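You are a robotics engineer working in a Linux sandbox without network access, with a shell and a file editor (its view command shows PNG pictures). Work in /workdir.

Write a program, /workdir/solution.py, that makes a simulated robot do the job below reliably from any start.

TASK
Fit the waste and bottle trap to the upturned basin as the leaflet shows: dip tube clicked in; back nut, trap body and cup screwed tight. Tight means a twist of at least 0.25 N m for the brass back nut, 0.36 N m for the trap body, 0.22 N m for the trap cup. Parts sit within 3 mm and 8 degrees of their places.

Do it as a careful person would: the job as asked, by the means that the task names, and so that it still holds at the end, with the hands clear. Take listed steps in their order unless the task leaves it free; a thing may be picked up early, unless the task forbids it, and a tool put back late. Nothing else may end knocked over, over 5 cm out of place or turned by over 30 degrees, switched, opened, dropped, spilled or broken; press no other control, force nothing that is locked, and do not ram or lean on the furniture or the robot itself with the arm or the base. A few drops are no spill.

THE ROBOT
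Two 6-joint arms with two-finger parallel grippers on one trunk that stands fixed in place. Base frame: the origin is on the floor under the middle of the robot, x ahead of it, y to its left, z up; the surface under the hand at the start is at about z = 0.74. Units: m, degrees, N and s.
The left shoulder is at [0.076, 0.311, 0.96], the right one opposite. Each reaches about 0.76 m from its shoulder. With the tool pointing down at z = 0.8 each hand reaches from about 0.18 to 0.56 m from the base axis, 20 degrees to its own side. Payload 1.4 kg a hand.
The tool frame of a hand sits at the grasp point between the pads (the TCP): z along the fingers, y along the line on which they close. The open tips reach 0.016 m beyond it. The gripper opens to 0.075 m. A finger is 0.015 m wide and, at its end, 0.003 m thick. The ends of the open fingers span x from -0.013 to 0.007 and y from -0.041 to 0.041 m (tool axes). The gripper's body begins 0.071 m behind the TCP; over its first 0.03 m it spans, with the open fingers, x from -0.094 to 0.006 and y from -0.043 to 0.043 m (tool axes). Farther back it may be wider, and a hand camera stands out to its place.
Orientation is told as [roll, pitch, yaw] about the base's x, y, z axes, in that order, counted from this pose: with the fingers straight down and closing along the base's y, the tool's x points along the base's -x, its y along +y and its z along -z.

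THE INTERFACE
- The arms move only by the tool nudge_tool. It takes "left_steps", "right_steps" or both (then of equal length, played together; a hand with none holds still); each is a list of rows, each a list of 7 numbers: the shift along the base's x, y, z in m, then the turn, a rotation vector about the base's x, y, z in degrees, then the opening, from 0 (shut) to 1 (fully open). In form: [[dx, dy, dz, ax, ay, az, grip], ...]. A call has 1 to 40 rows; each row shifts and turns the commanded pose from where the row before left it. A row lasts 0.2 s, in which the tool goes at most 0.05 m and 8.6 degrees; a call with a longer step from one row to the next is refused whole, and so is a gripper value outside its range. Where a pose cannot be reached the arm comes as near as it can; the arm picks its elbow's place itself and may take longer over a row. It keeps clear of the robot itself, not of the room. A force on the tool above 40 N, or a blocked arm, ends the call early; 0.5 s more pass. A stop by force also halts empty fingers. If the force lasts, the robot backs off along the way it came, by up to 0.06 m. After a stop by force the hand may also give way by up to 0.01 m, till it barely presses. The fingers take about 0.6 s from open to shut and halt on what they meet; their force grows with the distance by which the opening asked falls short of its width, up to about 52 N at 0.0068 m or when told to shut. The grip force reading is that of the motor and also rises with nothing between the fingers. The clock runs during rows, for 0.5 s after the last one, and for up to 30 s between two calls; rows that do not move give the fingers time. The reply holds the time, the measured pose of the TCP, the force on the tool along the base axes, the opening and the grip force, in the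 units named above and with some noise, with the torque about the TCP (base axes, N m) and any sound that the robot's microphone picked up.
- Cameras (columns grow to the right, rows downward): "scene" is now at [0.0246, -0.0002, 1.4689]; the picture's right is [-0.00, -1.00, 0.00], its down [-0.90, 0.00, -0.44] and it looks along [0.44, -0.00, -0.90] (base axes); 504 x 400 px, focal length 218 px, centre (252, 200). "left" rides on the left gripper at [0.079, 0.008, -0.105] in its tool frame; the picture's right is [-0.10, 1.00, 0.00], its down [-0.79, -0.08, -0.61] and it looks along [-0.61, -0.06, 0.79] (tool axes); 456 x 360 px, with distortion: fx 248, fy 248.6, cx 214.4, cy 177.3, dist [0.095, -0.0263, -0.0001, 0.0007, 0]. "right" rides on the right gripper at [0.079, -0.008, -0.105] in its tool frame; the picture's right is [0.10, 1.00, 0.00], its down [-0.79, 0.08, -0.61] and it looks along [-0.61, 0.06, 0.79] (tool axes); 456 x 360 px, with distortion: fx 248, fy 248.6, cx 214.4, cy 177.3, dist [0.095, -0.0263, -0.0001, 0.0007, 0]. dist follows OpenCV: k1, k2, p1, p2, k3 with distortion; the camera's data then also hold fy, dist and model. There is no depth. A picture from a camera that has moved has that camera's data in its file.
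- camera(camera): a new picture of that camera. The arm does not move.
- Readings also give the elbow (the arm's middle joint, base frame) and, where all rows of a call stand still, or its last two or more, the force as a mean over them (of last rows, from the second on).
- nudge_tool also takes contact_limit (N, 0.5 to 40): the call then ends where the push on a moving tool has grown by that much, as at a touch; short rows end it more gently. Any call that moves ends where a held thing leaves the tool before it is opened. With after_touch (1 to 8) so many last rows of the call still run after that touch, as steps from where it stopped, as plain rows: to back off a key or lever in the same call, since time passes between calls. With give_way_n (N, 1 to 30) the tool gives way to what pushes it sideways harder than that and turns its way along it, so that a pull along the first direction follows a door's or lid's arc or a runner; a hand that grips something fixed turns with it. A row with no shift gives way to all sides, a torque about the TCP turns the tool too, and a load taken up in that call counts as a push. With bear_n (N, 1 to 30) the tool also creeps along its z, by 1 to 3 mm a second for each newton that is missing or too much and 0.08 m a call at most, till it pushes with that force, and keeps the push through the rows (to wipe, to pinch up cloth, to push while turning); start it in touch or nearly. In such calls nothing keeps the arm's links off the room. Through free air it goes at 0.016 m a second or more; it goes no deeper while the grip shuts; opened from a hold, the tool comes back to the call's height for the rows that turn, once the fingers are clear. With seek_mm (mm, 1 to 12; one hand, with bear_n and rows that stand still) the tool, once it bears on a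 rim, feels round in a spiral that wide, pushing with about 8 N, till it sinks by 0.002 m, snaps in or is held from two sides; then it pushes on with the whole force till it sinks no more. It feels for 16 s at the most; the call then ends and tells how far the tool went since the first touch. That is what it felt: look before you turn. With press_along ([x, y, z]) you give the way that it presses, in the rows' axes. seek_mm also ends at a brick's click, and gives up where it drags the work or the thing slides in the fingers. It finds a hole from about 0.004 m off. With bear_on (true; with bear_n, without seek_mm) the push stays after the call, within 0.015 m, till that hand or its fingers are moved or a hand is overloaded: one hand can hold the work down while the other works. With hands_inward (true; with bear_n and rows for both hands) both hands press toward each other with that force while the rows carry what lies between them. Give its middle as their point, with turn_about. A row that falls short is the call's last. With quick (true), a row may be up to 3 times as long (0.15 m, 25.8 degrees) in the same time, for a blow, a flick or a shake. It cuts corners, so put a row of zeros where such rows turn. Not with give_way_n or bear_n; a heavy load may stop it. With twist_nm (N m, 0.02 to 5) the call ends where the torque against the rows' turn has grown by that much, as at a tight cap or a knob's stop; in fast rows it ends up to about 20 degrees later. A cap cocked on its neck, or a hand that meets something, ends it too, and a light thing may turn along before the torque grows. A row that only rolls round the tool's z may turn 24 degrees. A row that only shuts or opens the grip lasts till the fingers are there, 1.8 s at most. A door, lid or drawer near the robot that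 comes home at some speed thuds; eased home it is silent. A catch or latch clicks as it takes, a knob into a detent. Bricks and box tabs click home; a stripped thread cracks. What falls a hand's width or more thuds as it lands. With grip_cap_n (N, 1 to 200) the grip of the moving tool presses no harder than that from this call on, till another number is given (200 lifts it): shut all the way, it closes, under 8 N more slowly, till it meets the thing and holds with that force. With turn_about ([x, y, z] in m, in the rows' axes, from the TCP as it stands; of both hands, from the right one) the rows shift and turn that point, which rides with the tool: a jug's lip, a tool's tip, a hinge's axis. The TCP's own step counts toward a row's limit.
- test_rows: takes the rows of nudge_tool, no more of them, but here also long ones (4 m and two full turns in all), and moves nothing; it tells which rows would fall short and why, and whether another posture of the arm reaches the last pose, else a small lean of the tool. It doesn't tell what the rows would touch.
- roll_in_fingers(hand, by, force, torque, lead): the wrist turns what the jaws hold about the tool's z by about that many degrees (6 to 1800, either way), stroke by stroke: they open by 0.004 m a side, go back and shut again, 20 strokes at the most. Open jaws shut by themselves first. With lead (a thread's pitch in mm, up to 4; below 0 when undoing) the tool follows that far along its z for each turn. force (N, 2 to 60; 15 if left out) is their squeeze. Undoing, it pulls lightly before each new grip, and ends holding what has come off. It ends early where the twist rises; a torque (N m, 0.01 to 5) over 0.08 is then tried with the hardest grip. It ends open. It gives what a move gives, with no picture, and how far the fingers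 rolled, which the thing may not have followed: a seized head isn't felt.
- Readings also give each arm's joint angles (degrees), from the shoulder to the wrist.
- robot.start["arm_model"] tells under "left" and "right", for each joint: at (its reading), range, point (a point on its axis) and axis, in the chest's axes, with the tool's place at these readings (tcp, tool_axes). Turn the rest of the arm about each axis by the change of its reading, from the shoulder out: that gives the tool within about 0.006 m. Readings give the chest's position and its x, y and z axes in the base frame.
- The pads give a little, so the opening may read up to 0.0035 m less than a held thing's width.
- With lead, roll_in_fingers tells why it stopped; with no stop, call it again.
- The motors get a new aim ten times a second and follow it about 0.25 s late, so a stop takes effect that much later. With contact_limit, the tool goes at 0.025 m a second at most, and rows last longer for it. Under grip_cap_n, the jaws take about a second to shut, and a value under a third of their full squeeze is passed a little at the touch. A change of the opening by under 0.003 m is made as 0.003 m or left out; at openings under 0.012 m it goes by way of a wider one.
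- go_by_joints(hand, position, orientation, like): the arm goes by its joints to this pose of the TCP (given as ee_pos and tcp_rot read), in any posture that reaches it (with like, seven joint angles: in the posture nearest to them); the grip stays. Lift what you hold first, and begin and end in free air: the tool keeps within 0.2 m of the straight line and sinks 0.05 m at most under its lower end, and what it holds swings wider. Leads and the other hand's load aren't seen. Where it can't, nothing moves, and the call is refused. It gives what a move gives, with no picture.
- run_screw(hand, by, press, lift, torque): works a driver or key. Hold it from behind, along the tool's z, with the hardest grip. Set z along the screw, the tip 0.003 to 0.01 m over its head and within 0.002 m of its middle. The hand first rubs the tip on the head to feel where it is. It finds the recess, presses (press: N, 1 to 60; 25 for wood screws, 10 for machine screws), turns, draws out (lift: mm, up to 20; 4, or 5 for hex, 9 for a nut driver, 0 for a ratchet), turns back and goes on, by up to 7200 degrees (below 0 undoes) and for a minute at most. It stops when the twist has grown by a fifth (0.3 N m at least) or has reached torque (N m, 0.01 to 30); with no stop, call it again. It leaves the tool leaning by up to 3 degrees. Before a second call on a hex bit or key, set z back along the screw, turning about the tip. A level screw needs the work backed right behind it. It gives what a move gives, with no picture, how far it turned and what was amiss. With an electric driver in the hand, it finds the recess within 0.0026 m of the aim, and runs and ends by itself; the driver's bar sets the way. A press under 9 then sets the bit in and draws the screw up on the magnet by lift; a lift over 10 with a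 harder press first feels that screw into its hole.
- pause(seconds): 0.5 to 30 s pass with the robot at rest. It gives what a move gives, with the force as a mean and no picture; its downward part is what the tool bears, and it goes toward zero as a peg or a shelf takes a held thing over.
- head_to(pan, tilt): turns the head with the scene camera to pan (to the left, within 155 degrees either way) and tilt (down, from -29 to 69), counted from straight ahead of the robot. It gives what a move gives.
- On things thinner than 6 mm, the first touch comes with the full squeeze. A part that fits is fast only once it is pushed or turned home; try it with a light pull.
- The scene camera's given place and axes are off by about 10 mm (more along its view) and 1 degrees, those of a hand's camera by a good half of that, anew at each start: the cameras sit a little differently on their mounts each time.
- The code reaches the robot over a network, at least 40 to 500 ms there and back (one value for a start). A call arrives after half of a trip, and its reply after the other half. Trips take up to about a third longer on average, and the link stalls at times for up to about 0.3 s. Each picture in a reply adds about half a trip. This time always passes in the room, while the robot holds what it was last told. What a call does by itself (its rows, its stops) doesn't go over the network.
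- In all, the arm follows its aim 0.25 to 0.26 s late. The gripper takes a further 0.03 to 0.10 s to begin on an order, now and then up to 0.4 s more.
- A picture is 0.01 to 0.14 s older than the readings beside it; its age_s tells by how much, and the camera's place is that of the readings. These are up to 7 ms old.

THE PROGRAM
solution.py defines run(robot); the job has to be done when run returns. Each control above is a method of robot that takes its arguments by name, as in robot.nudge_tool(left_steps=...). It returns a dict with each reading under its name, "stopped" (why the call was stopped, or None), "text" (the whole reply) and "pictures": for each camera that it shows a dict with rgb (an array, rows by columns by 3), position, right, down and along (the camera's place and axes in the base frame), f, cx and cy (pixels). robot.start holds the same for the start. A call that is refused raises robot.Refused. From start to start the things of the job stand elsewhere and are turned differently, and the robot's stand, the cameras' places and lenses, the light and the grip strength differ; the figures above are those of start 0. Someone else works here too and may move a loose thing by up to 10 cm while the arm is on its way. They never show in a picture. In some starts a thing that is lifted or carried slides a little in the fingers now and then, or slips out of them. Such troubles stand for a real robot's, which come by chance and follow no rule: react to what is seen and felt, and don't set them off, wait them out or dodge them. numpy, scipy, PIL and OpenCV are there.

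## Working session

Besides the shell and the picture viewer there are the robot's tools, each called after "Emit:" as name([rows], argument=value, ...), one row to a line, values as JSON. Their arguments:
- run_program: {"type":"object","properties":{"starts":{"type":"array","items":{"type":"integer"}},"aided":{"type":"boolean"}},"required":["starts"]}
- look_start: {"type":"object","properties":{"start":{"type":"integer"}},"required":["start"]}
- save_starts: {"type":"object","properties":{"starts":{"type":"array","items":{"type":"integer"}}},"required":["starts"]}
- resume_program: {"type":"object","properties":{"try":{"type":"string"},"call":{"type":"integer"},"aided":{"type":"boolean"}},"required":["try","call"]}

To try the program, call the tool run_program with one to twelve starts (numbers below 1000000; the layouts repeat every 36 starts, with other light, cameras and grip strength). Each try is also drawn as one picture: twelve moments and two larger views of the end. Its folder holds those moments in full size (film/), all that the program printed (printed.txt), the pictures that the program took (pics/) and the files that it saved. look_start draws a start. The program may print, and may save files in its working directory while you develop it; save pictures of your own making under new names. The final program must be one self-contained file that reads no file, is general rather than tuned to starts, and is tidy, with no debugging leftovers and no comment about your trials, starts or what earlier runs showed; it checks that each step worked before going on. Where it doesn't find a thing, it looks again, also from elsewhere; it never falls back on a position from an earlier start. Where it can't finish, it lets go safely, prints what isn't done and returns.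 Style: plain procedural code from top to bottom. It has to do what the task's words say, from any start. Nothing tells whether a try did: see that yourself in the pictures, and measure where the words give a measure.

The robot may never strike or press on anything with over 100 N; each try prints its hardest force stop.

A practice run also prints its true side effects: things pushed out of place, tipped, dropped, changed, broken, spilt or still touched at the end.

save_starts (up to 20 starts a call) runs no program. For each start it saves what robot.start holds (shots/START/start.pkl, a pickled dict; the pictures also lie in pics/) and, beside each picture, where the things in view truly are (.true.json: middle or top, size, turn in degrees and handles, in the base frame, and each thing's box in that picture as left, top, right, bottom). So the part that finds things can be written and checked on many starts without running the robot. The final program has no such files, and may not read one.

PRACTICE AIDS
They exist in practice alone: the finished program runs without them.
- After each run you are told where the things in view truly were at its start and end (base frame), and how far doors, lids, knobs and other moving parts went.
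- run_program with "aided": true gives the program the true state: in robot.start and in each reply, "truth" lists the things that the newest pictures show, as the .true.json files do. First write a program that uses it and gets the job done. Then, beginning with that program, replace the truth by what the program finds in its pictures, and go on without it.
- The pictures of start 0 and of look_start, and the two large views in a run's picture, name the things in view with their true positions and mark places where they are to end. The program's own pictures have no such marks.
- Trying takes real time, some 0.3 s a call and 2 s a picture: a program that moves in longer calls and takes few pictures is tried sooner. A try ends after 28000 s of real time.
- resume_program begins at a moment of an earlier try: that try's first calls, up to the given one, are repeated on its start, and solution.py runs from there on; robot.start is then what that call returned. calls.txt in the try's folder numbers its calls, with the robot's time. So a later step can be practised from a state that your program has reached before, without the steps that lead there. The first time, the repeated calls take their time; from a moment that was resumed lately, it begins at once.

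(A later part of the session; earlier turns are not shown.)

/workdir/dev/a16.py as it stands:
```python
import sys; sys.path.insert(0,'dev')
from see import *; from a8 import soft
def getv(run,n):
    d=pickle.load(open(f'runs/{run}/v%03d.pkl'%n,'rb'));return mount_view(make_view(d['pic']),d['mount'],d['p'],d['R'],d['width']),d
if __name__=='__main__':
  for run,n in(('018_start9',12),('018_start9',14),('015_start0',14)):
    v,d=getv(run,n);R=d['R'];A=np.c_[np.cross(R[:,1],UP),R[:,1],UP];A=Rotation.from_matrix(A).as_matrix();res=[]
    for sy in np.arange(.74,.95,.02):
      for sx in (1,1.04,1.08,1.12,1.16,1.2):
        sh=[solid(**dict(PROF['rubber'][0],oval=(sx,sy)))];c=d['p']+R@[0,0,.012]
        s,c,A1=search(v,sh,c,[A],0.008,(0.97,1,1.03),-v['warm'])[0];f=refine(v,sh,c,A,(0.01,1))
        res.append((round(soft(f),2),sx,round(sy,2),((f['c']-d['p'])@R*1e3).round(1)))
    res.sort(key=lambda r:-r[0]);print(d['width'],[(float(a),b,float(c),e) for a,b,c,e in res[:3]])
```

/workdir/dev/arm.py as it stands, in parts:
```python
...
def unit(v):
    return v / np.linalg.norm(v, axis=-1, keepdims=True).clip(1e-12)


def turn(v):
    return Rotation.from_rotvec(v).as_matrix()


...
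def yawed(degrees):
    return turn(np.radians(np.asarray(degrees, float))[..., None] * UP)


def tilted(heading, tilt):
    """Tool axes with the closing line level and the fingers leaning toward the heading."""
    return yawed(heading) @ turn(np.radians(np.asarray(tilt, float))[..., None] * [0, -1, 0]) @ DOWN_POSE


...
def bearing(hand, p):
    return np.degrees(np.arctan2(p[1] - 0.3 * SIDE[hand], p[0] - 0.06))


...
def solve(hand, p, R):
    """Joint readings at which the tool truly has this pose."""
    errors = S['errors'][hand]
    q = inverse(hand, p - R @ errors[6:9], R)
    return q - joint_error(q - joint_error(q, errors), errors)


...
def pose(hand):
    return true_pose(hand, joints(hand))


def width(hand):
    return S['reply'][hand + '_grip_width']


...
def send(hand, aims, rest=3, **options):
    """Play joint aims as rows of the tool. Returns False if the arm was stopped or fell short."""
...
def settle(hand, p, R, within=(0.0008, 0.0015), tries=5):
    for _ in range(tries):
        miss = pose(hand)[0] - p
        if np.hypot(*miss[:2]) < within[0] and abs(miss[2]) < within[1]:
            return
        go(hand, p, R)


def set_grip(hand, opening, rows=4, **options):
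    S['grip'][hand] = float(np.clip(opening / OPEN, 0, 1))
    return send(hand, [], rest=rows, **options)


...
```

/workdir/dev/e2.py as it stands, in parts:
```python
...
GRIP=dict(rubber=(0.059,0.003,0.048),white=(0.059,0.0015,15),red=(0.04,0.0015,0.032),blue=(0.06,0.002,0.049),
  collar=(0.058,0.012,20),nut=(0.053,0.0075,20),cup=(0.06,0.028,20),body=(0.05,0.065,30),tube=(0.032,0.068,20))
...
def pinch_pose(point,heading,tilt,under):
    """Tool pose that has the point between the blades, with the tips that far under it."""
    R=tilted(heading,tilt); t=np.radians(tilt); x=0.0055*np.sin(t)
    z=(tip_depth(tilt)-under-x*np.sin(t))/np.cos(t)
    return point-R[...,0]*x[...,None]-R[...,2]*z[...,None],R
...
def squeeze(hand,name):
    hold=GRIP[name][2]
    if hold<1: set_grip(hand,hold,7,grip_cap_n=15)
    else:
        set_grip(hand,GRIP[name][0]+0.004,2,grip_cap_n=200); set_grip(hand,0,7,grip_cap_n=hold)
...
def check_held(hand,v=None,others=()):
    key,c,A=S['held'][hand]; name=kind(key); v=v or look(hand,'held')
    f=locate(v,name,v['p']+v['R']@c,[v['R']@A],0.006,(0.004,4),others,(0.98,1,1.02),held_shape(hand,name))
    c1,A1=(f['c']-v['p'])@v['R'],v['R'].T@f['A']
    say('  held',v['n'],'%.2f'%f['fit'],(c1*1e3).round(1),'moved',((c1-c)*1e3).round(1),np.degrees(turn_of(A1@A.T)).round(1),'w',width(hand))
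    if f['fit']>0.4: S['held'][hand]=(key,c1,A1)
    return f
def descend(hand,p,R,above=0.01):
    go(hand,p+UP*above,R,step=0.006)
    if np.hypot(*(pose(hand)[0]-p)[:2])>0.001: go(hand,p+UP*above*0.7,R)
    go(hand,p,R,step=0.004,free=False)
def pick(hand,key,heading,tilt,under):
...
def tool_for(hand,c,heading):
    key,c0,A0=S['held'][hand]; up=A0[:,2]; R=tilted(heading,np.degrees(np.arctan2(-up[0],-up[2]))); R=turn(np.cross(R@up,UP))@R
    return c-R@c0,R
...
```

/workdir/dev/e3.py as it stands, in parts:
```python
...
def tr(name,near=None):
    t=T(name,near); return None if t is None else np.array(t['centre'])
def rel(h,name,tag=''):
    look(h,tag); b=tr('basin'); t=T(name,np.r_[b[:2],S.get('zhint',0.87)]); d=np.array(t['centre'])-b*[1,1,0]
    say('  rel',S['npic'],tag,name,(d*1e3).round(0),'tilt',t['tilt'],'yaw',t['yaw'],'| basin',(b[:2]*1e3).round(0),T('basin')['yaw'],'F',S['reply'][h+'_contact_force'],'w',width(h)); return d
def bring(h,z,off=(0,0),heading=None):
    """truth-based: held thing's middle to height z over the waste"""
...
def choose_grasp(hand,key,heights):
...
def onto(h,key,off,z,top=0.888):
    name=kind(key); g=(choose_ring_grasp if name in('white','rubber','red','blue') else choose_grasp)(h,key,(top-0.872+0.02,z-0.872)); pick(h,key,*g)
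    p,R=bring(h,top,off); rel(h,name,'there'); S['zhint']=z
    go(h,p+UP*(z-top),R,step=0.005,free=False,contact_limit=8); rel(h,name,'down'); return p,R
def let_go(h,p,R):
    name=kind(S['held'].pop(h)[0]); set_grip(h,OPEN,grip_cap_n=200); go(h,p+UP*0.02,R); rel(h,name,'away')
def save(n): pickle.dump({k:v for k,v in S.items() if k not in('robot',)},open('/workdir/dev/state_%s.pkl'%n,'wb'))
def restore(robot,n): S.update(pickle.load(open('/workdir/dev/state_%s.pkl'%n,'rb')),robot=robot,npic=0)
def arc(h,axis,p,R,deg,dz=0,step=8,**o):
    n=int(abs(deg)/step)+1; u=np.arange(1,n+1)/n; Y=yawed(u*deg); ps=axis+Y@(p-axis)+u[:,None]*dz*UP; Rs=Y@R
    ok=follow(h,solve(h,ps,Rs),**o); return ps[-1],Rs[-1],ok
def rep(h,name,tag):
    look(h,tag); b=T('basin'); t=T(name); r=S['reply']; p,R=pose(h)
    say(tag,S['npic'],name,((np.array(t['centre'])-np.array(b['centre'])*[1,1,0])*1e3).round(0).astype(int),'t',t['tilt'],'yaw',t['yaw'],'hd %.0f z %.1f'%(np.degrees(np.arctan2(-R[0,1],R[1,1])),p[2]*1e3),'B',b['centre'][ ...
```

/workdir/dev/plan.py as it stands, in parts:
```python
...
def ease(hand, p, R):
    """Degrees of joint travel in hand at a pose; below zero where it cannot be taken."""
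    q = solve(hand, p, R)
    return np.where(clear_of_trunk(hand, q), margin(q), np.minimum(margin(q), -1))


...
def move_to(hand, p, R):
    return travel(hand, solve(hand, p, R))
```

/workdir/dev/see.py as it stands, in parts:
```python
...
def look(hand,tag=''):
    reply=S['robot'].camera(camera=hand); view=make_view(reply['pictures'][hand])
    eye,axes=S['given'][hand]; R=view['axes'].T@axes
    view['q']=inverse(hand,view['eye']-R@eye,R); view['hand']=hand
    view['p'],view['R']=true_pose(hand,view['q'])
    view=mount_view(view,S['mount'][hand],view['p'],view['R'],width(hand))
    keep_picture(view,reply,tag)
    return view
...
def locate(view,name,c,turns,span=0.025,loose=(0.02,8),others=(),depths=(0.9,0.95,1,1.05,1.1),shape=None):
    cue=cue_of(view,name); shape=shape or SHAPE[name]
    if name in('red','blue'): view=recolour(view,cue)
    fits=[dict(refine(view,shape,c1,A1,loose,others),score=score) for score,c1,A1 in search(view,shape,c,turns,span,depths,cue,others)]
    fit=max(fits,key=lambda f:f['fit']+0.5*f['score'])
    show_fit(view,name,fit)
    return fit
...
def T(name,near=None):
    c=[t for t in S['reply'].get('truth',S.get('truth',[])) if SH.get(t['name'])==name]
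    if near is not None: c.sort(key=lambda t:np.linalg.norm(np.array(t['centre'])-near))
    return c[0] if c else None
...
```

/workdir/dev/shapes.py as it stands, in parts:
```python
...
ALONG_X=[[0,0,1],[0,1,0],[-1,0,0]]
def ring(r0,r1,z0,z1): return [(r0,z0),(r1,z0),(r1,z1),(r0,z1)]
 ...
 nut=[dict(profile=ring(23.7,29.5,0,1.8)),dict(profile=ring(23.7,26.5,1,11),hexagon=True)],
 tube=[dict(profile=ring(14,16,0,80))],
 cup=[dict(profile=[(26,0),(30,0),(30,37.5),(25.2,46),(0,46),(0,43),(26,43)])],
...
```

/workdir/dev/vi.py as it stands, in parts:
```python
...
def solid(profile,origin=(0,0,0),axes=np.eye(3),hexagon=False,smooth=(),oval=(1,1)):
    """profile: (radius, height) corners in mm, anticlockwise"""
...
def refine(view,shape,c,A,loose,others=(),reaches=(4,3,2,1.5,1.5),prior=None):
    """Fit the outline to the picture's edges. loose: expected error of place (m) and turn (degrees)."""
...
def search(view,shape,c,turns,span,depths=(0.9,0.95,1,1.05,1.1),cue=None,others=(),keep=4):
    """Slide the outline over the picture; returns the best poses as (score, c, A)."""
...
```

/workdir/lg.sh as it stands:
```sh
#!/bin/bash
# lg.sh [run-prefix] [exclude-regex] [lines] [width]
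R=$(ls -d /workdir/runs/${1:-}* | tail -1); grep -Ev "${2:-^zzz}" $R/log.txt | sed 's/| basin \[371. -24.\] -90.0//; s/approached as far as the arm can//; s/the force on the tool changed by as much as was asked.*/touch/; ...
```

View /workdir/dev/z.png

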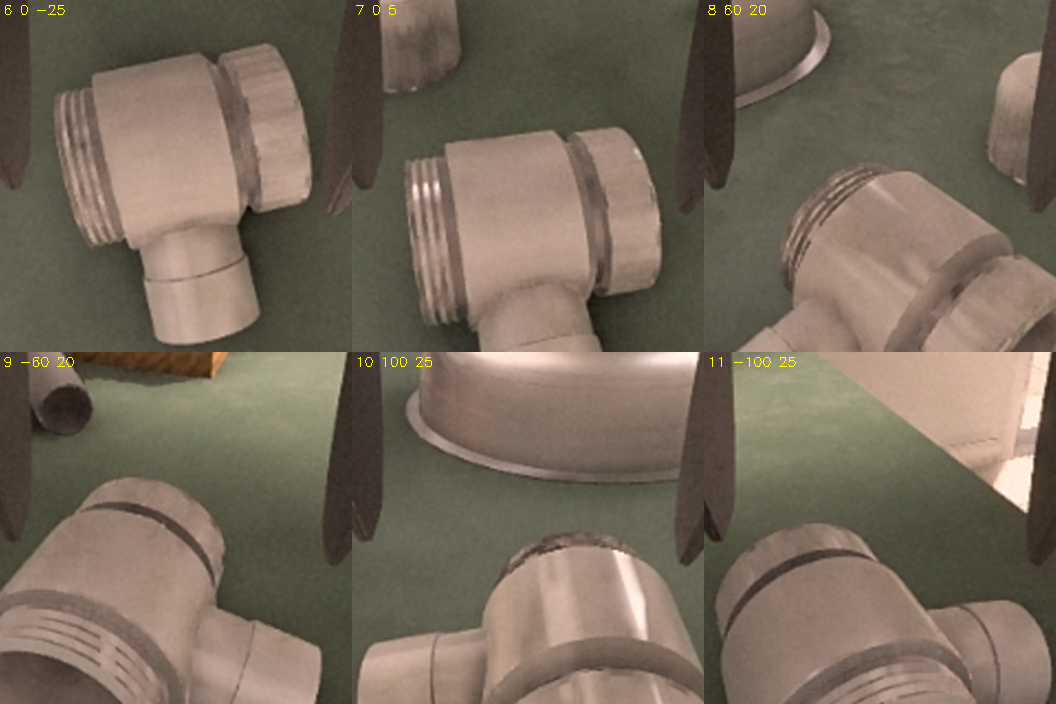

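```bash
cd /workdir; cat > dev/b7.py <<'E'
import sys; sys.path.insert(0,'dev')
from a16 import *
def fit_profile(make,u,views,poses,rounds=5,loose=(0.002,1.0),names=None):
    """make(u)->list of solid kwargs; Gauss-Newton on u, poses refined per view"""
    u=np.array(u,float); u0=u.copy()
    for it in range(rounds):
        sh=[solid(**k) for k in make(u)]; H=np.eye(len(u))/2.0**2; g=(u0-u)/2.0**2; fits=[]
        P0=[np.array(k['profile'],float) for k in make(u)]; O0=[np.array(k.get('origin',(0,0,0)),float) for k in make(u)]
        for j,v in enumerate(views):
            c,A=poses[j]; f=refine(v,sh,c,A,loose,reaches=(3,2,2) if it<2 else (2,1.5)); poses[j]=f['c'],f['A']; fits.append(f)
            X,px,n,res,w,I,J=f['dbg']; G=np.zeros((len(X),len(u)))
            for m in range(len(u)):
                d=u.copy(); d[m]+=1; K=make(d)
                for k,s in enumerate(sh):
                    sel=I[:,0]==k; i=I[sel,1].astype(int); t=I[sel,2:]; dP=np.array(K[k]['profile'],float)-P0[k]; dp=dP[i]*(1-t)+dP[(i+1)%len(dP)]*t
                    B=f['A']@s['axes']; L=(X[sel]-f['c']-f['A']@s['origin'])@B; rad=unit(L*[1,1,0])
                    dX=(rad*dp[:,:1]+UP*dp[:,1:])@B.T+f['A']@(np.array(K[k].get('origin',(0,0,0)))-O0[k])
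                    G[sel,m]=(J[sel,:3]*dX).sum(1)/1000
            W=np.diag(1/np.r_[[loose[0]]*3,np.radians([loose[1]]*3)]**2); Hp=np.linalg.inv(J.T@(J*w[:,None])+W); Cc=G.T@(J*w[:,None])
            H+=G.T@(G*w[:,None])-Cc@Hp@Cc.T; g+=G.T@(w*res)
        u=u+np.linalg.solve(H,g).clip(-1.5,1.5)*1.3
    print(u.round(1).tolist(),[round(float(f['fit']),2) for f in fits]); return u,fits
def draw(views,fits,half=75,sc=2.3,cols=3):
    ims=[]
    for v,f in zip(views,fits):
        px,w=f['dbg'][1],f['dbg'][4]; im=cv2.resize(v['rgb'][:,:,::-1].astype(np.uint8),None,fx=sc,fy=sc,interpolation=cv2.INTER_CUBIC)
        for p,k in zip(px,w):
            if abs(p).max()<2000: cv2.circle(im,tuple(np.round(((p+0.5)*sc-0.5)*8).astype(int)),7,(0,255,0) if k>0.25 else (0,0,255),-1,cv2.LINE_AA,3)
        x,y=(px.mean(0).clip(0,[455,359])*sc).astype(int); h=int(half*sc); ims.append(cv2.copyMakeBorder(im,h,h,h,h,0)[y:y+2*h,x:x+2*h][::-1,::-1])
    while len(ims)%cols: ims.append(ims[0]*0)
    cv2.imwrite('dev/z.png',np.vstack([np.hstack(ims[i:i+cols]) for i in range(0,len(ims),cols)]))
def lying(yaw,spin=0):
    """z of the part along yaw; x (outlet) level to the right of it when spin=0"""
    z=yawed(yaw)[:,0]; x=np.cross(z,UP); return turn(z*np.radians(spin))@np.c_[x,np.cross(z,x),z]
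def body(u):
    rn,hn,rk,h1,h2,rb,h3,rt,ht,zo,r1,x1,r2,x2=u
    return [dict(profile=[(20.5,0),(rn,0),(rn,hn),(rk,hn),(rk,h1),(rb,h2),(rb,h3),(rt,h3),(rt,ht),(21.5,ht)]),
            dict(profile=[(14,26),(r1,26),(r1,x1),(r2,x1),(r2,x2),(14,x2)],origin=(0,0,zo),axes=ALONG_X)]
if __name__=='__main__':
    views=[getv('029_start35',n)[0] for n in range(6,12)]; u=[26.5,15,24,19,22,29.5,58,25.5,71,40,16,40,17,58.5]; sh=[solid(**k) for k in body(u)]; best=[]
    c=np.array([0.306+0.0037+0.0145,-0.385-0.005,0.7695])
    for yaw in (89,-91):
        A=lying(yaw,0 if yaw<0 else 180); f=locate(views[0],'body',c-A[:,2]*0.0355,[A],0.03,(0.02,8),shape=sh) if 0 else None
        r=search(views[0],sh,c-A[:,2]*0.0355,[A],0.03)[0]; f=refine(views[0],sh,r[1],r[2],(0.02,8)); best.append((f['fit'],yaw,f['c'],f['A'])); print(best[-1][:3],f['A'].round(2).tolist())
    _,_,c,A=max(best,key=lambda b:b[0]); poses=[]
    for v in views:
        r=search(v,sh,c,[A],0.008,(0.97,1,1.03))[0]; poses.append(r[1:])
    u,fits=fit_profile(body,u,views,poses,7,(0.004,2)); draw(views,fits)
    for f in fits: print((f['c']*1e3).round(1),f['A'][:,2].round(3),f['A'][:,0].round(3))
E
python3 dev/b7.py
```

```text
(np.float64(0.6148916771932705), 89, array([ 0.3201, -0.4246,  0.7694])) [[-1.0, -0.07, 0.02], [0.02, -0.02, 1.0], [-0.07, 1.0, 0.02]]
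(np.float64(0.4229518974187224), -91, array([ 0.3217, -0.3443,  0.7692])) [[-1.0, 0.09, -0.01], [0.01, -0.0, -1.0], [-0.09, -1.0, 0.0]]
[26.8, 14.9, 23.9, 18.4, 22.4, 29.0, 57.2, 25.6, 69.9, 39.1, 16.1, 39.9, 16.7, 57.9] [0.69, 0.62, 0.49, 0.62, 0.6, 0.55]
[ 319.5 -423.9  771.2] [0.023 1.    0.02 ] [-0.998  0.024 -0.052]
[ 321.7 -424.6  770.4] [0.022 1.    0.017] [-0.993  0.024 -0.116]
[ 321.9 -425.3  769.8] [0.024 1.    0.014] [-0.993  0.025 -0.117]
[ 322.5 -423.4  769.9] [0.018 1.    0.012] [-0.991  0.019 -0.132]
[ 320.4 -424.3  769.2] [0.021 1.    0.023] [-0.988  0.024 -0.153]
[ 321.2 -423.3  769.9] [0.023 1.    0.006] [-0.997  0.023 -0.076]
```

View /workdir/dev/z.png

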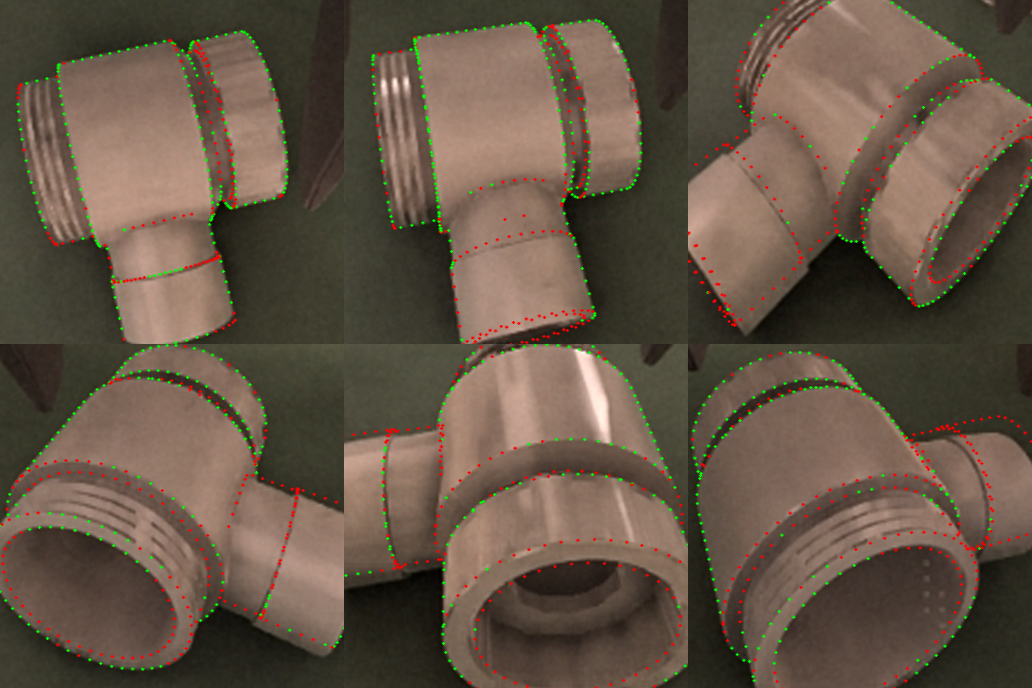

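```bash
cd /workdir; cat > dev/b8.py <<'E'
from b7 import *
def body(u):
    rn,hn,rk,h1,h2,rb,h3,rt,ht,zo,r1,x1,r2,x2,ri,rj,h4=u
    return [dict(profile=[(ri,0),(rn,0),(rn,hn),(rk,hn),(rk,h1),(rb,h2),(rb,h3),(rt,h4),(rt,ht),(rj,ht)]),
            dict(profile=[(14,26),(r1,26),(r1,x1),(r2,x1),(r2,x2),(14,x2)],origin=(0,0,zo),axes=ALONG_X)]
views=[getv('029_start35',n)[0] for n in range(6,12)]; u=[26.8,14.9,23.9,18.4,22.4,29.0,57.2,25.6,69.9,39.1,16.1,39.9,16.7,57.9,20.5,22,58]; sh=[solid(**k) for k in body(u)]
A=lying(88.7,180); A=turn(A[:,2]*np.radians(-12.5))@A; print(A[:,0]); poses=[search(v,sh,np.array([.3212,-.4242,.7697]),[A],0.006,(0.98,1,1.02))[0][1:] for v in views]
u,fits=fit_profile(body,u,views,poses,9,(0.004,2)); print([f['A'][2,0].round(2) for f in fits],[f['A'][2,2].round(3) for f in fits],[f['c'][2].round(4) for f in fits])
tube=lambda u:[dict(profile=ring(u[0],u[1],0,u[2]))]
views=[getv('029_start35',n)[0] for n in range(12,18)]; sh=[solid(**k) for k in tube([14,16,80])]; A=lying(-52); c=np.array([.4327,-.569,.756])-A[:,2]*.04
poses=[search(v,sh,c,[A],0.012,(0.96,1,1.04))[0][1:] for v in views]
u,fits=fit_profile(tube,[14,16,80],views,poses,6,(0.004,2)); draw(views,[dict(f,dbg=(0,f['dbg'][1][::4],0,0,f['dbg'][4][::4])) for f in fits],70,2); print([(f['c']*1e3).round(1) for f in fits])
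E
python3 dev/b8.py
```

```text
[-0.976   0.0221 -0.2164]
[26.9, 15.0, 23.8, 18.5, 22.5, 29.1, 57.5, 26.0, 70.0, 38.9, 16.6, 39.7, 17.5, 58.0, 21.2, 22.1, 57.5] [0.71, 0.68, 0.69, 0.74, 0.73, 0.75]
[np.float64(-0.22), np.float64(-0.22), np.float64(-0.22), np.float64(-0.22), np.float64(-0.21), np.float64(-0.21)] [np.float64(0.023), np.float64(0.017), np.float64(0.015), np.float64(0.002), np.float64(0.018), np.float64(0.0)] [np.float64(0.7703), np.float64(0.7696), np.float64(0.7693), np.float64(0.7697), np.float64(0.7688), np.float64(0.7696)]
[14.3, 16.1, 79.1] [0.69, 0.83, 0.67, 0.76, 0.73, 0.71]
[array([ 406.3, -537.9,  755.6]), array([ 408.2, -537.4,  755.5]), array([ 407.4, -537.7,  756.6]), array([ 405.6, -535.9,  755.1]), array([ 405.6, -535.7,  756.9]), array([ 407.5, -538.5,  756. ])]
```

View /workdir/dev/z.png

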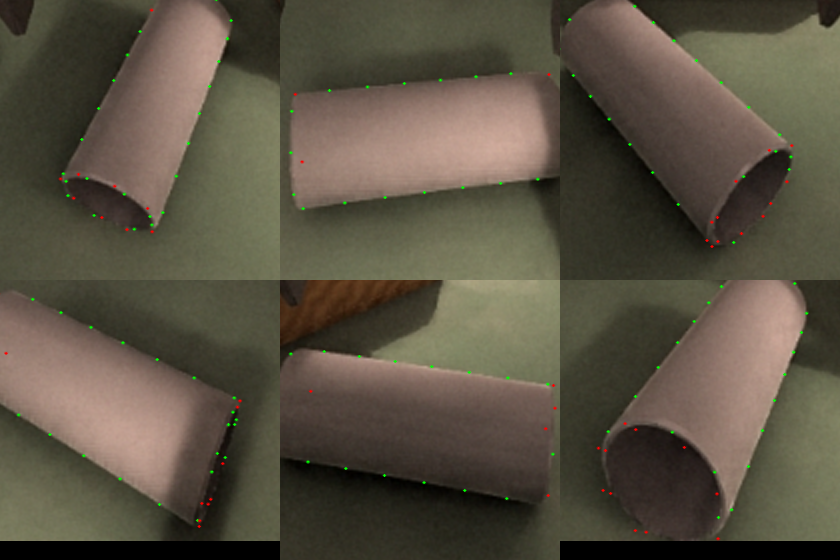

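```bash
cd /workdir; python3 - <<'E'
s=open('dev/shapes.py').read()
a=s.index(" body=["); b=s.index(" waste=[")
s=s[:a]+" body=[dict(profile=[(21.2,0),(26.9,0),(26.9,15),(23.8,15),(23.8,18.5),(29.1,22.5),(29.1,57.5),(26,57.5),(26,70),(22.1,70)]),dict(profile=[(14,26),(16.6,26),(16.6,39.7),(17.5,39.7),(17.5,58),(14,58)],origin=(0,0,39),axes=ALONG_X)],\n"+s[b:]
s=s.replace("ring(14,16,0,80)","ring(14.3,16.1,0.3,79.7)")
open('dev/shapes.py','w').write(s)
E
cat >> dev/e3.py <<'E'
LEVEL.update(body=TABLE,tube=TABLE); GRIP.update(body=(0.052,0.065,30),tube=(0.032,0.066,20),red=(0.04,0.0015,0.029),blue=(0.06,0.002,0.046))
def lying(name,yaw):
    z=yawed(yaw)[:,0]; x=np.cross(UP,z); return turn(z*np.radians(-12.5*(name=='body')))@np.c_[x,np.cross(z,x),z]
def sight_lying(h,key):
    c,A=S['things'][key]; v=look(h,key); f=locate(v,key,c,[A],0.02); z=f['A'][:,2]
    A=lying(key,np.degrees(np.arctan2(z[1],z[0]))); m=f['c']+z*0.035; S['things'][key]=(np.r_[m[:2],c[2]]-A[:,2]*0.035,A); say('  lying',v['n'],'%.2f'%f['fit'],(f['c']*1e3).round(1),z.round(3))
EDGE=np.array([(x,0,z) for z in np.arange(16,-17,-2.) for x in(7,np.interp(-z,[-16,-12,-8,0,8,16],[-6,-8,-12,-19,-24,-29]))])/1000
def lying_pose(key,flip,tau,depth,limit):
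    """tool leaning tau toward the part's foot; blade reaches down to `limit` along the axis"""
    c,A=S['things'][key]; a=A[:,2]; yaw=np.degrees(np.arctan2(a[1],a[0])); R=tilted(yaw if flip else yaw+180,-tau if flip else tau)
    E=EDGE@R.T; dz=-depth-E[:,2].min(); near=E[:,2]+dz<0.014
    return c+UP*dz+a*(limit-(E[near]@a).min()),R
def stand_up(h,key,spot,flip=0,tau=40):
    d,lim=(0.008,0.0595) if key=='body' else (0.008,0.052)
    p,R=lying_pose(key,flip,tau,d,lim); S['grip'][h]=min(1,(GRIP[key][0]+0.02)/OPEN); say('ease',ease(h,p,R)); move_to(h,p+UP*0.06,R); sight_lying(h,key)
    p,R=lying_pose(key,flip,tau,d,lim); go(h,p+UP*0.04,R); sight_lying(h,key); p,R=lying_pose(key,flip,tau,d,lim); descend(h,p,R,0.03)
    p1,R1=pose(h); squeeze(h,key); c,A=S['things'].pop(key); c=(c-p1)@R1; c[1]=0; S['held'][h]=(key,c,R1.T@A); say('w',width(h),((p1-p)*1e3).round(1))
    go(h,p+UP*0.07,R,step=0.008); check_held(h)
    b=bearing(h,spot); H=np.arange(-180,180,10.)+b; e=[min(ease(h,*tool_for(h,spot+UP*z,k)) for z in(0,0.06)) for k in H]; H=H[np.argmax(e)]; say('place',H-b,max(e))
    move_to(h,*tool_for(h,spot+UP*0.06,H)); check_held(h); p,R=tool_for(h,spot,H); go(h,p+UP*0.01,R); go(h,p-UP*0.002,R,step=0.003,free=False,contact_limit=5); rep(h,key,'down')
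    key,c,A=S['held'].pop(h); p,R=pose(h); x=(R@A)[:,0]; S['things'][key]=(np.r_[(p+R@c)[:2],TABLE],yawed(np.degrees(np.arctan2(x[1],x[0]))))
    set_grip(h,OPEN,grip_cap_n=200); go(h,p+UP*0.05,R); rep(h,key,'stood')
E
cat > solution.py <<'E'
import sys; sys.path.insert(0,'/workdir/dev')
from e3 import *
def run(robot):
    restore(robot,'tight'); L,Rt='left','right'
    A=lying('body',88.7); S['things']['body']=(np.array([.3212,-.4242,.7694]),A); A=lying('tube',-52); S['things']['tube']=(np.array([.4068,-.5372,.756]),A)
    let_go(L,*onto(L,'red',(0,0),0.871,0.884))
    stand_up(Rt,'body',np.array([0.33,-0.42,TABLE]))
    stand_up(Rt,'tube',np.array([0.35,-0.53,TABLE])); save('stood')
E
```

```text
(no output)
```

Emit:
resume_program(try="029_start35", call=363, aided=true)

```text
start 35: the program ran to its end; ended at 831 s after 67 calls; force stops 1, the hardest at 55 N; side effects: none; picture: runs/030_start35/film.png
truly, at the start (base frame, m): upturned steel basin middle [0.364, -0.079, 0.806], turned -177.0 degrees; thick rubber washer middle [0.33, 0.306, 0.757], turned -86.0 degrees; grey overflow collar middle [0.258, -0.29, 0.75], turned 87.0 degrees; thick rubber washer middle [0.343, 0.127, 0.757], turned -86.0 degrees; white plastic washer middle [0.336, 0.216, 0.755], turned -86.0 degrees; small red washer middle [0.432, 0.173, 0.755], turned -86.0 degrees; blue sealing ring middle [0.424, 0.273, 0.756], turned -86.0 degrees; brass back nut middle [0.276, -0.501, 0.745], turned -49.0 degrees; trap body middle [0.306, -0.385, 0.766], turned 179.0 degrees; grey dip tube middle [0.429, -0.564, 0.756], turned -142.0 degrees; trap cup middle [0.456, -0.352, 0.764], turned -154.0 degrees; washer board middle [0.382, 0.22, 0.747], turned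 -86.0 degrees
truly, at the end (base frame, m): upturned steel basin middle [0.365, -0.081, 0.806], turned -76.0 degrees; thick rubber washer middle [0.364, -0.081, 0.839], turned 13.0 degrees; grey overflow collar middle [0.354, -0.078, 0.826], turned 163.0 degrees; thick rubber washer middle [0.365, -0.081, 0.813], turned 19.0 degrees; white plastic washer middle [0.364, -0.081, 0.843], turned -34.0 degrees; small red washer middle [0.366, -0.084, 0.872], turned -142.0 degrees; blue sealing ring middle [0.425, 0.273, 0.756], turned -86.0 degrees; brass back nut middle [0.365, -0.081, 0.85], turned 83.0 degrees; trap body middle [0.349, -0.418, 0.776], turned -15.0 degrees; grey dip tube middle [0.429, -0.564, 0.756], turned -142.0 degrees; trap cup middle [0.471, -0.347, 0.764], turned -130.0 degrees; long copper pipe middle [0.432, -0.665, 0.804], turned -90.0 degrees; blue taped plastic pipe middle [0.368, -0.665, 0.792], turned -90.0 degrees; long plastic pipe middle [0.432, -0.715, 0.804], turned -90.0 degrees; red taped copper pipe middle [0.368, -0.715, 0.792], turned -90.0 degrees; pipe stand middle [0.4, -0.74, 0.753], turned -90.0 degrees
```

```bash
cd /workdir; ./lg.sh "" "sight|travel|  at "
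```

```text
  grasp red left head 5.0 tilt 20.0 under 0.0035 ease 57 26 ground 0.0003 near 0.010 cost 3.7
  held 3 0.52 [ 0.5  0.2 16.5] moved [-3.   0.2  1.1] [-0.2 -0.3 -0. ] w 0.0295
  held 4 0.42 [-0.6  0.1 19. ] moved [-1.1 -0.1  2.4] [-0.  0. -0.] w 0.0295
  rel 9 there red [  0.  -2. 880.] tilt 0 yaw -142.0 | basin [365. -81.] -76.0 F [2.1, -0.7, 3.3] w 0.0295
  rel 10 down red [  1.  -3. 873.] tilt 1 yaw -142.0 | basin [365. -81.] -76.0 F [1.5, -1.9, 6.7] w 0.0292
  rel 11 away red [  1.  -3. 872.] tilt 5 yaw -142.0 | basin [365. -81.] -76.0 F [1.4, -1.1, -3.0] w 0.0749
ease 22.37047570268463
  lying 12 0.63 [ 322.6 -424.   769.8] [0.015 1.    0.003]
  lying 13 0.63 [ 323.  -423.2  770.2] [0.009 1.    0.001]
w 0.0508 [-0.6 -0.6  0.6]
  held 14 0.67 [-51.1   0.3  56.4] moved [-0.6  0.3  1.8] [ 1.   2.3 -1.4] w 0.0508
place 110.0 42.76087621932291
  held 15 0.70 [-50.9  -0.   56.6] moved [ 0.2 -0.3  0.2] [0.2 0.2 0.1] w 0.0508
down 16 body [ -17 -338  777] t 3 yaw -15.0 hd 86 z 817.4 B [0.365, -0.081] -76.0 F [-3.9, -0.6, 2.6] Tz -0.1 w 0.0508
stood 17 body [ -16 -337  776] t 0 yaw -15.0 hd 87 z 876.2 B [0.365, -0.081] -76.0 F [0.8, -0.5, -2.1] Tz 0.03 w 0.0749
ease -54.39430736057712
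   !! t805 right hand out of reach, : row 10 (row 10: joint 6 at its end (1 is at the shoulder); short by 0.011 m and 6.0 degrees)
  lying 18 0.66 [ 404.7 -537.6  757. ] [ 0.627 -0.779  0.006]
   !! t807 right hand out of reach, : row 1 (row 1: joint 6 at its end (1 is at the shoulder); short by 0.014 m and 7.0 degrees)
  lying 19 0.76 [ 404.2 -538.3  756.6] [ 0.646 -0.761  0.051]
   !! t809 right hand out of reach, : row 1 (row 1: joint 6 at its end (1 is at the shoulder); short by 0.008 m and 4.0 degrees)
   !! t810 right hand out of reach, : row 1 (row 1: joint 6 at its end (1 is at the shoulder); short by 0.015 m and 7.0 degrees)
   !! t811 right hand out of reach, : row 1 (row 1: joint 6 at its end (1 is at the shoulder); short by 0.01 m and 2.0 degrees)
w 0.0 [-28.  109.8  72.2]
   !! t817 right hand out of reach, : row 1 (row 1: joint 6 at its end (1 is at the shoulder); short by 0.009 m and 5.0 degrees)
  held 20 0.19 [38.1 -6.4 89.9] moved [ 2.5 -6.4 -3.4] [ 0.7  0.1 -0.3] w 0.0
place 130.0 5.554507483005823
   !! t823 stopped in row 22 (right hand): the force on the tool passed its limit at 55 N (the readings are from after the stop); the commanded pose i
  held 21 0.19 [38.8 -4.8 94.1] moved [ 3.2 -4.8  0.8] [ 0.8  1.2 -0.2] w 0.0
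   !! t825 the right forearm leant on something, up to 34 N | hardest press of base, trunk or arm so far: 34 N | stopped in row 5 (right hand): the ar
   !! t826 right hand out of reach, : row 1 (row 1: joint 5 at its end (1 is at the shoulder); short by 0.008 m and 5.0 degrees) | the right forearm l
down 22 tube [  64 -483  756] t 90 yaw -142.0 hd 95 z 871.0 B [0.365, -0.081] -76.0 F [-1.1, -0.6, 1.9] Tz 0.02 w 0.0
   !! t829 hardest press of base, trunk or arm so far: 34 N
   !! t830 right hand out of reach, : row 1 (row 1: joint 5 at its end (1 is at the shoulder); short by 0.026 m and 6.0 degrees) | hardest press of ba
stood 23 tube [  64 -483  756] t 90 yaw -142.0 hd 95 z 871.5 B [0.365, -0.081] -76.0 F [0.9, -1.1, -0.2] Tz 0.0 w 0.0749
430 830.4 s camera
```

```bash
cd /workdir
cat >> dev/e3.py <<'E'
def around(h,z,heading,tilt=15,off=(0,0)):
    """truth-free pose with tips at z around the waste"""
    return pinch_pose(np.r_[S['axis']+off,z+0.004],heading,np.float64(tilt),0.004)
E
cat > solution.py <<'E'
import sys; sys.path.insert(0,'/workdir/dev')
from e3 import *
def run(robot):
    restore(robot,'tight'); L,Rt='left','right'
    A=lying('body',88.7); S['things']['body']=(np.array([.3212,-.4242,.7694]),A); A=lying('tube',128); S['things']['tube']=(np.array([.4052,-.5378,.756])-A[:,2]*0.08,A)
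    p,R=onto(L,'red',(0,0),0.871,0.884); S['axis']=(pose(L)[0]+pose(L)[1]@S['held'][L][1])[:2]-(tr('red')-tr('basin'))[:2]; let_go(L,p,R); b=bearing(L,S['axis'])
    for a in (45,-45):
        p,R=around(L,0.864,b+a); set_grip(L,0.055,grip_cap_n=200); go(L,p+UP*0.02,R); descend(L,p,R); set_grip(L,0,10,grip_cap_n=6); rep(L,'red','pinched'); set_grip(L,0.055,grip_cap_n=200); go(L,p+UP*0.02,R); rep(L,'red','off')
    stand_up(Rt,'body',np.array([0.33,-0.42,TABLE]))
    stand_up(Rt,'tube',np.array([0.34,-0.52,TABLE])); save('stood')
E
```

```text
(no output)
```

Emit:
resume_program(try="029_start35", call=363, aided=true)

```text
start 35: the program ran to its end; ended at 886 s after 87 calls; force stops 0; side effects: none; picture: runs/031_start35/film.png
truly, at the start (base frame, m): upturned steel basin middle [0.364, -0.079, 0.806], turned -177.0 degrees; thick rubber washer middle [0.33, 0.306, 0.757], turned -86.0 degrees; grey overflow collar middle [0.258, -0.29, 0.75], turned 87.0 degrees; thick rubber washer middle [0.343, 0.127, 0.757], turned -86.0 degrees; white plastic washer middle [0.336, 0.216, 0.755], turned -86.0 degrees; small red washer middle [0.432, 0.173, 0.755], turned -86.0 degrees; blue sealing ring middle [0.424, 0.273, 0.756], turned -86.0 degrees; brass back nut middle [0.276, -0.501, 0.745], turned -49.0 degrees; trap body middle [0.306, -0.385, 0.766], turned 179.0 degrees; grey dip tube middle [0.429, -0.564, 0.756], turned -142.0 degrees; trap cup middle [0.456, -0.352, 0.764], turned -154.0 degrees; washer board middle [0.382, 0.22, 0.747], turned -86.0 degrees
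truly, at the end (base frame, m): upturned steel basin middle [0.365, -0.081, 0.806], turned -76.0 degrees; thick rubber washer middle [0.364, -0.081, 0.839], turned 13.0 degrees; grey overflow collar middle [0.354, -0.078, 0.826], turned 163.0 degrees; thick rubber washer middle [0.365, -0.081, 0.813], turned 19.0 degrees; white plastic washer middle [0.364, -0.081, 0.843], turned -34.0 degrees; small red washer middle [0.365, -0.082, 0.87], turned -142.0 degrees; blue sealing ring middle [0.425, 0.272, 0.756], turned -86.0 degrees; brass back nut middle [0.365, -0.081, 0.85], turned 83.0 degrees; trap body middle [0.335, -0.421, 0.776], turned -6.0 degrees; grey dip tube middle [0.43, -0.565, 0.756], turned 39.0 degrees; trap cup middle [0.456, -0.352, 0.764], turned -154.0 degrees; blue taped plastic pipe middle [0.368, -0.665, 0.792], turned -90.0 degrees; long copper pipe middle [0.432, -0.665, 0.804], turned -90.0 degrees; red taped copper pipe middle [0.368, -0.715, 0.792], turned -90.0 degrees; long plastic pipe middle [0.432, -0.715, 0.804], turned -90.0 degrees; pipe stand middle [0.4, -0.74, 0.753], turned -90.0 degrees
```

```bash
cd /workdir; ./lg.sh "" "sight|travel|  at |lying"
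```

```text
  grasp red left head 5.0 tilt 20.0 under 0.0035 ease 57 26 ground 0.0003 near 0.010 cost 3.7
  held 3 0.53 [ 1.   0.  18.1] moved [-1.8  0.  -0. ] [ 0.6 -1.1  0.2] w 0.0284
  held 4 0.38 [ 0.   0.1 20.3] moved [-1.   0.1  2.2] [0.3 0.3 0.5] w 0.0284
  rel 9 there red [  1.  -1. 885.] tilt 1 yaw -142.0 | basin [365. -81.] -76.0 F [5.8, -6.2, 2.6] w 0.0284
   !! t756 stopped in row 5 (left hand): touch
  rel 10 down red [  1.  -2. 874.] tilt 1 yaw -142.0 | basin [365. -81.] -76.0 F [-0.1, 0.6, -0.9] w 0.0284
  rel 11 away red [  1.  -2. 872.] tilt 3 yaw -142.0 | basin [365. -81.] -76.0 F [-6.4, 5.9, -2.2] w 0.0749
pinched 12 red [  1  -1 871] t 1 yaw -142.0 hd -5 z 878.4 B [0.365, -0.081] -76.0 F [5.2, -7.0, -0.1] Tz 0.07 w 0.041
off 13 red [  1  -1 871] t 1 yaw -142.0 hd -5 z 894.8 B [0.365, -0.081] -76.0 F [-3.8, 5.4, -1.8] Tz -0.05 w 0.0551
pinched 14 red [  0  -1 870] t 0 yaw -142.0 hd -94 z 879.4 B [0.365, -0.081] -76.0 F [3.7, -3.4, 0.6] Tz -0.04 w 0.041
off 15 red [  0  -1 870] t 0 yaw -142.0 hd -95 z 897.9 B [0.365, -0.081] -76.0 F [-2.1, 2.7, -0.4] Tz 0.01 w 0.0551
ease 22.3704722317392
w 0.0508 [ 1.1 -0.2 -0.1]
  held 18 0.69 [-52.5  -0.1  56.9] moved [-1.2 -0.1  2.5] [ 0.8  2.2 -0.9] w 0.0508
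place 110.0 42.629807421779226
  held 19 0.74 [-52.3  -0.6  57.4] moved [ 0.2 -0.5  0.5] [0.6 0.3 0.1] w 0.0508
down 20 body [ -20 -341  777] t 2 yaw -16.0 hd 87 z 818.5 B [0.365, -0.081] -76.0 F [-3.8, -1.4, 2.8] Tz -0.11 w 0.0508
stood 21 body [ -20 -341  776] t 0 yaw -16.0 hd 86 z 877.0 B [0.365, -0.081] -76.0 F [-1.7, 0.4, -2.0] Tz -0.06 w 0.0749
ease 51.54219576765883
w 0.0 [-1.3  0.  17.7]
  held 24 0.07 [-40.4   6.4  65. ] moved [-5.3  6.4  1.3] [-0.9 -0.1 -0.6] w 0.0
place 110.0 40.20620434664553
  held 25 0.02 [-36.5  -2.1  62.6] moved [-1.5 -2.1 -1.1] [ 0.2 -0.3  0.1] w 0.0
   !! t881 stopped in row 5 (right hand): touch
down 26 tube [  65 -484  756] t 90 yaw 39.0 hd 74 z 846.2 B [0.365, -0.081] -76.0 F [-0.1, 0.4, 2.3] Tz -0.07 w 0.0
stood 27 tube [  65 -484  756] t 90 yaw 39.0 hd 74 z 899.4 B [0.365, -0.081] -76.0 F [0.7, 0.4, -1.8] Tz 0.01 w 0.0749
450 885.8 s camera
```

```bash
cd /workdir
cat >> dev/e3.py <<'E'
def screw(h,name,base,strokes=14,limit=0.3):
    key,c,A=S['held'][h]; p,R=pose(h); axis=p+R@c; p=p-UP*0.002; half=GRIP[name][0]
    dz=pose(h)[0][2]-T(name)['centre'][2]
    p,R,ok=arc(h,axis,p,R,-60,free=False); rep(h,name,'first')
    for k in range(strokes):
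        set_grip(h,OPEN,grip_cap_n=200); p[2]=T(name)['centre'][2]+dz
        p,R,ok=arc(h,axis,p,R,120); settle(h,p,R); squeeze(h,name)
        p1,R1,ok=arc(h,axis,p,R,-120,-0.001,3.2,free=False,twist_nm=limit); rep(h,name,'turned')
        if not ok: break
        p,R=p1,R1
    set_grip(h,0,5,grip_cap_n=50); p,R=pose(h); out=[]
    for j in range(5):
        p,R,ok=arc(h,axis,p,R,-3,free=False); look(h); out.append('%.2f/%d/%d'%(S['reply'][h+'_wrist_torque'][2],T(name)['yaw'],T('basin')['yaw']))
    say(*out); return p,R
E
cat > solution.py <<'E'
import sys; sys.path.insert(0,'/workdir/dev')
from e3 import *
import e3
def run(robot):
    restore(robot,'tight'); L,Rt='left','right'
    A=lying('body',88.7); S['things']['body']=(np.array([.3212,-.4242,.7694]),A); A=lying('tube',128); S['things']['tube']=(np.array([.4052,-.5378,.756])-A[:,2]*0.08,A)
    p,R=onto(L,'red',(0,0),0.871,0.884); S['axis']=(pose(L)[0]+pose(L)[1]@S['held'][L][1])[:2]-(tr('red')-tr('basin'))[:2]; let_go(L,p,R); b=bearing(L,S['axis'])
    for a in (45,-45):
        p,R=around(L,0.864,b+a); set_grip(L,0.055,grip_cap_n=200); go(L,p+UP*0.02,R); descend(L,p,R); set_grip(L,0,10,grip_cap_n=6); set_grip(L,0.055,grip_cap_n=200); go(L,p+UP*0.02,R)
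    rep(L,'red','off')
    stand_up(Rt,'body',np.array([0.33,-0.42,TABLE])); h=Rt
    pick(h,'body',*choose_grasp(h,'body',(0.085,0.05))); key,c,A=S['held'][h]; w=S['things']['waste'][0]
    x=(tool_for(h,w,bearing(h,w))[1]@A)[:2,0]; p,R=bring(h,0.915,x*0.0145); rel(h,'body','there'); say(x*14.5)
    go(h,p-UP*0.022,R,step=0.004,free=False,contact_limit=8); rel(h,'body','down'); save('body'); rep(h,'body','x')
    p,R=screw(h,'body',0); let_go(h,p,R); save('body2')
E
```

```text
(no output)
```

Emit:
resume_program(try="029_start35", call=363, aided=true)

```text
start 35: the program ran to its end; ended at 1191 s after 213 calls; force stops 0; side effects: none; picture: runs/032_start35/film.png
truly, at the start (base frame, m): upturned steel basin middle [0.364, -0.079, 0.806], turned -177.0 degrees; thick rubber washer middle [0.33, 0.306, 0.757], turned -86.0 degrees; grey overflow collar middle [0.258, -0.29, 0.75], turned 87.0 degrees; thick rubber washer middle [0.343, 0.127, 0.757], turned -86.0 degrees; white plastic washer middle [0.336, 0.216, 0.755], turned -86.0 degrees; small red washer middle [0.432, 0.173, 0.755], turned -86.0 degrees; blue sealing ring middle [0.424, 0.273, 0.756], turned -86.0 degrees; brass back nut middle [0.276, -0.501, 0.745], turned -49.0 degrees; trap body middle [0.306, -0.385, 0.766], turned 179.0 degrees; grey dip tube middle [0.429, -0.564, 0.756], turned -142.0 degrees; trap cup middle [0.456, -0.352, 0.764], turned -154.0 degrees; washer board middle [0.382, 0.22, 0.747], turned -86.0 degrees
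truly, at the end (base frame, m): upturned steel basin middle [0.364, -0.081, 0.806], turned -76.0 degrees; thick rubber washer middle [0.364, -0.081, 0.839], turned 13.0 degrees; grey overflow collar middle [0.354, -0.077, 0.826], turned 163.0 degrees; thick rubber washer middle [0.365, -0.081, 0.813], turned 19.0 degrees; white plastic washer middle [0.364, -0.08, 0.843], turned -34.0 degrees; small red washer middle [0.364, -0.081, 0.87], turned -146.0 degrees; blue sealing ring middle [0.426, 0.272, 0.756], turned -86.0 degrees; brass back nut middle [0.364, -0.081, 0.85], turned 83.0 degrees; trap body middle [0.353, -0.089, 0.895], turned -146.0 degrees; grey dip tube middle [0.429, -0.564, 0.756], turned -142.0 degrees; trap cup middle [0.456, -0.352, 0.764], turned -154.0 degrees; washer board middle [0.383, 0.219, 0.747], turned -86.0 degrees; trap leaflet middle [0.683, 0.125, 0.873], turned -88.0 degrees; thread tape spool middle [0.35, 0.72, 0.748], turned -90.0 degrees
```

```bash
cd /workdir; ./lg.sh "" "sight|travel|  at |lying|held|rel .* red|^w|^ease|^place" 40 140
```

```text
  grasp red left head 5.0 tilt 20.0 under 0.0035 ease 57 26 ground 0.0003 near 0.010 cost 3.7
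   !! t754 stopped in row 6 (left hand): touch
off 12 red [ -1   0 870] t 0 yaw -143.0 hd -94 z 902.0 B [0.365, -0.081] -76.0 F [-4.3, 4.4, -1.7] Tz -0.07 w 0.0551
down 17 body [ -18 -339  777] t 3 yaw -16.0 hd 86 z 818.9 B [0.365, -0.081] -76.0 F [-2.7, -0.9, 2.5] Tz -0.02 w 0.0508
stood 18 body [ -17 -337  776] t 0 yaw -16.0 hd 86 z 878.7 B [0.365, -0.081] -76.0 F [0.4, 0.0, -2.5] Tz 0.07 w 0.0749
  grasp body right head -25 tilt 10.0 ease 46 19 ground 0.0600 near 0.006 cost 0.2
  rel 27 there body [ 10.  11. 917.] tilt 1 yaw 45.0 | basin [365. -81.] -76.0 F [-0.8, -0.9, 0.8] w 0.0508
[10.1667 10.3386]
   !! t883 stopped in row 6 (right hand): touch
  rel 28 down body [ 10.  10. 904.] tilt 0 yaw 45.0 | basin [365. -81.] -76.0 F [-2.7, -0.9, -0.8] w 0.0508
x 29 body [ 10  10 904] t 0 yaw 45.0 hd 36 z 945.9 B [0.365, -0.081] -76.0 F [-2.7, -0.9, -0.8] Tz -0.01 w 0.0508
first 30 body [ 14  -4 903] t 0 yaw -14.0 hd -24 z 945.9 B [0.365, -0.081] -76.0 F [4.8, 4.3, 2.4] Tz 0.15 w 0.0508
turned 31 body [-10 -11 902] t 0 yaw -134.0 hd -24 z 944.4 B [0.365, -0.081] -76.0 F [6.9, 3.6, 1.0] Tz 0.14 w 0.0508
turned 32 body [ -5  13 902] t 0 yaw 108.0 hd -24 z 944.8 B [0.365, -0.081] -76.0 F [5.4, 4.3, 1.9] Tz 0.12 w 0.0508
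turned 33 body [ 14  -3 901] t 0 yaw -12.0 hd -24 z 942.7 B [0.365, -0.081] -76.0 F [4.0, 1.8, -0.2] Tz 0.08 w 0.0508
turned 34 body [-10 -11 900] t 0 yaw -131.0 hd -24 z 944.0 B [0.365, -0.081] -76.0 F [3.2, 3.1, 0.1] Tz 0.18 w 0.0508
turned 35 body [ -5  13 899] t 0 yaw 109.0 hd -24 z 942.1 B [0.365, -0.081] -76.0 F [5.8, 4.1, 1.2] Tz 0.13 w 0.0508
turned 36 body [ 14  -3 899] t 0 yaw -11.0 hd -24 z 938.9 B [0.365, -0.081] -76.0 F [3.9, 2.7, -0.6] Tz 0.11 w 0.0508
turned 37 body [-10 -11 898] t 0 yaw -131.0 hd -24 z 940.0 B [0.365, -0.081] -76.0 F [3.6, 2.4, 0.1] Tz 0.11 w 0.0508
turned 38 body [ -5  13 897] t 0 yaw 110.0 hd -24 z 940.8 B [0.365, -0.081] -76.0 F [2.3, 2.5, 0.5] Tz 0.14 w 0.0508
turned 39 body [ 14  -2 896] t 0 yaw -10.0 hd -24 z 938.7 B [0.365, -0.081] -76.0 F [-0.9, -1.5, -0.5] Tz 0.12 w 0.0508
turned 40 body [ -9 -11 895] t 0 yaw -129.0 hd -24 z 935.5 B [0.365, -0.081] -76.0 F [6.5, 3.2, 0.0] Tz 0.14 w 0.0508
   !! t1174 stopped in row 4 (right hand): the torque grew by the amount asked; the commanded pose is now the measured one
turned 41 body [-11 -10 895] t 0 yaw -138.0 hd 87 z 936.6 B [0.365, -0.081] -76.0 F [-0.2, -0.1, -0.8] Tz -0.09 w 0.0511
0.33/-138/-76 0.44/-140/-76 0.61/-142/-76 0.79/-144/-76 0.98/-146/-76
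  rel 47 away body [-11.  -8. 895.] tilt 0 yaw -146.0 | basin [364. -81.] -76.0 F [-0.7, 0.0, -2.9] w 0.0749
576 1191.0 s camera
```

```bash
cd /workdir
cat > solution.py <<'E'
import sys; sys.path.insert(0,'/workdir/dev')
from e3 import *
def run(robot):
    restore(robot,'body2'); L,Rt='left','right'; h=Rt; w=S['things']['waste'][0]; S['things']['on body']=(np.r_[w[:2],0.8595],yawed(-146))
    stand_up(Rt,'tube',np.array([0.33,-0.44,TABLE]))
    pick(h,'tube',*choose_grasp(h,'tube',(0.14,0.08)))
    p,R=bring(h,0.975,(0.001,0)); rel(h,'tube','there'); S['zhint']=0.94
    go(h,p-UP*0.06,R,step=0.004,free=False,contact_limit=8); rel(h,'tube','down'); p=pose(h)[0]
    for k in range(1,7):
        go(h,p-UP*0.005*k,R,free=False) if k==1 else send(h,[solve(h,p-UP*(0.005*k+0.008),R)]); rel(h,'tube','push')
    go(h,pose(h)[0],R,free=False); let_go(h,pose(h)[0],R); save('tube')
E
```

```text
(no output)
```

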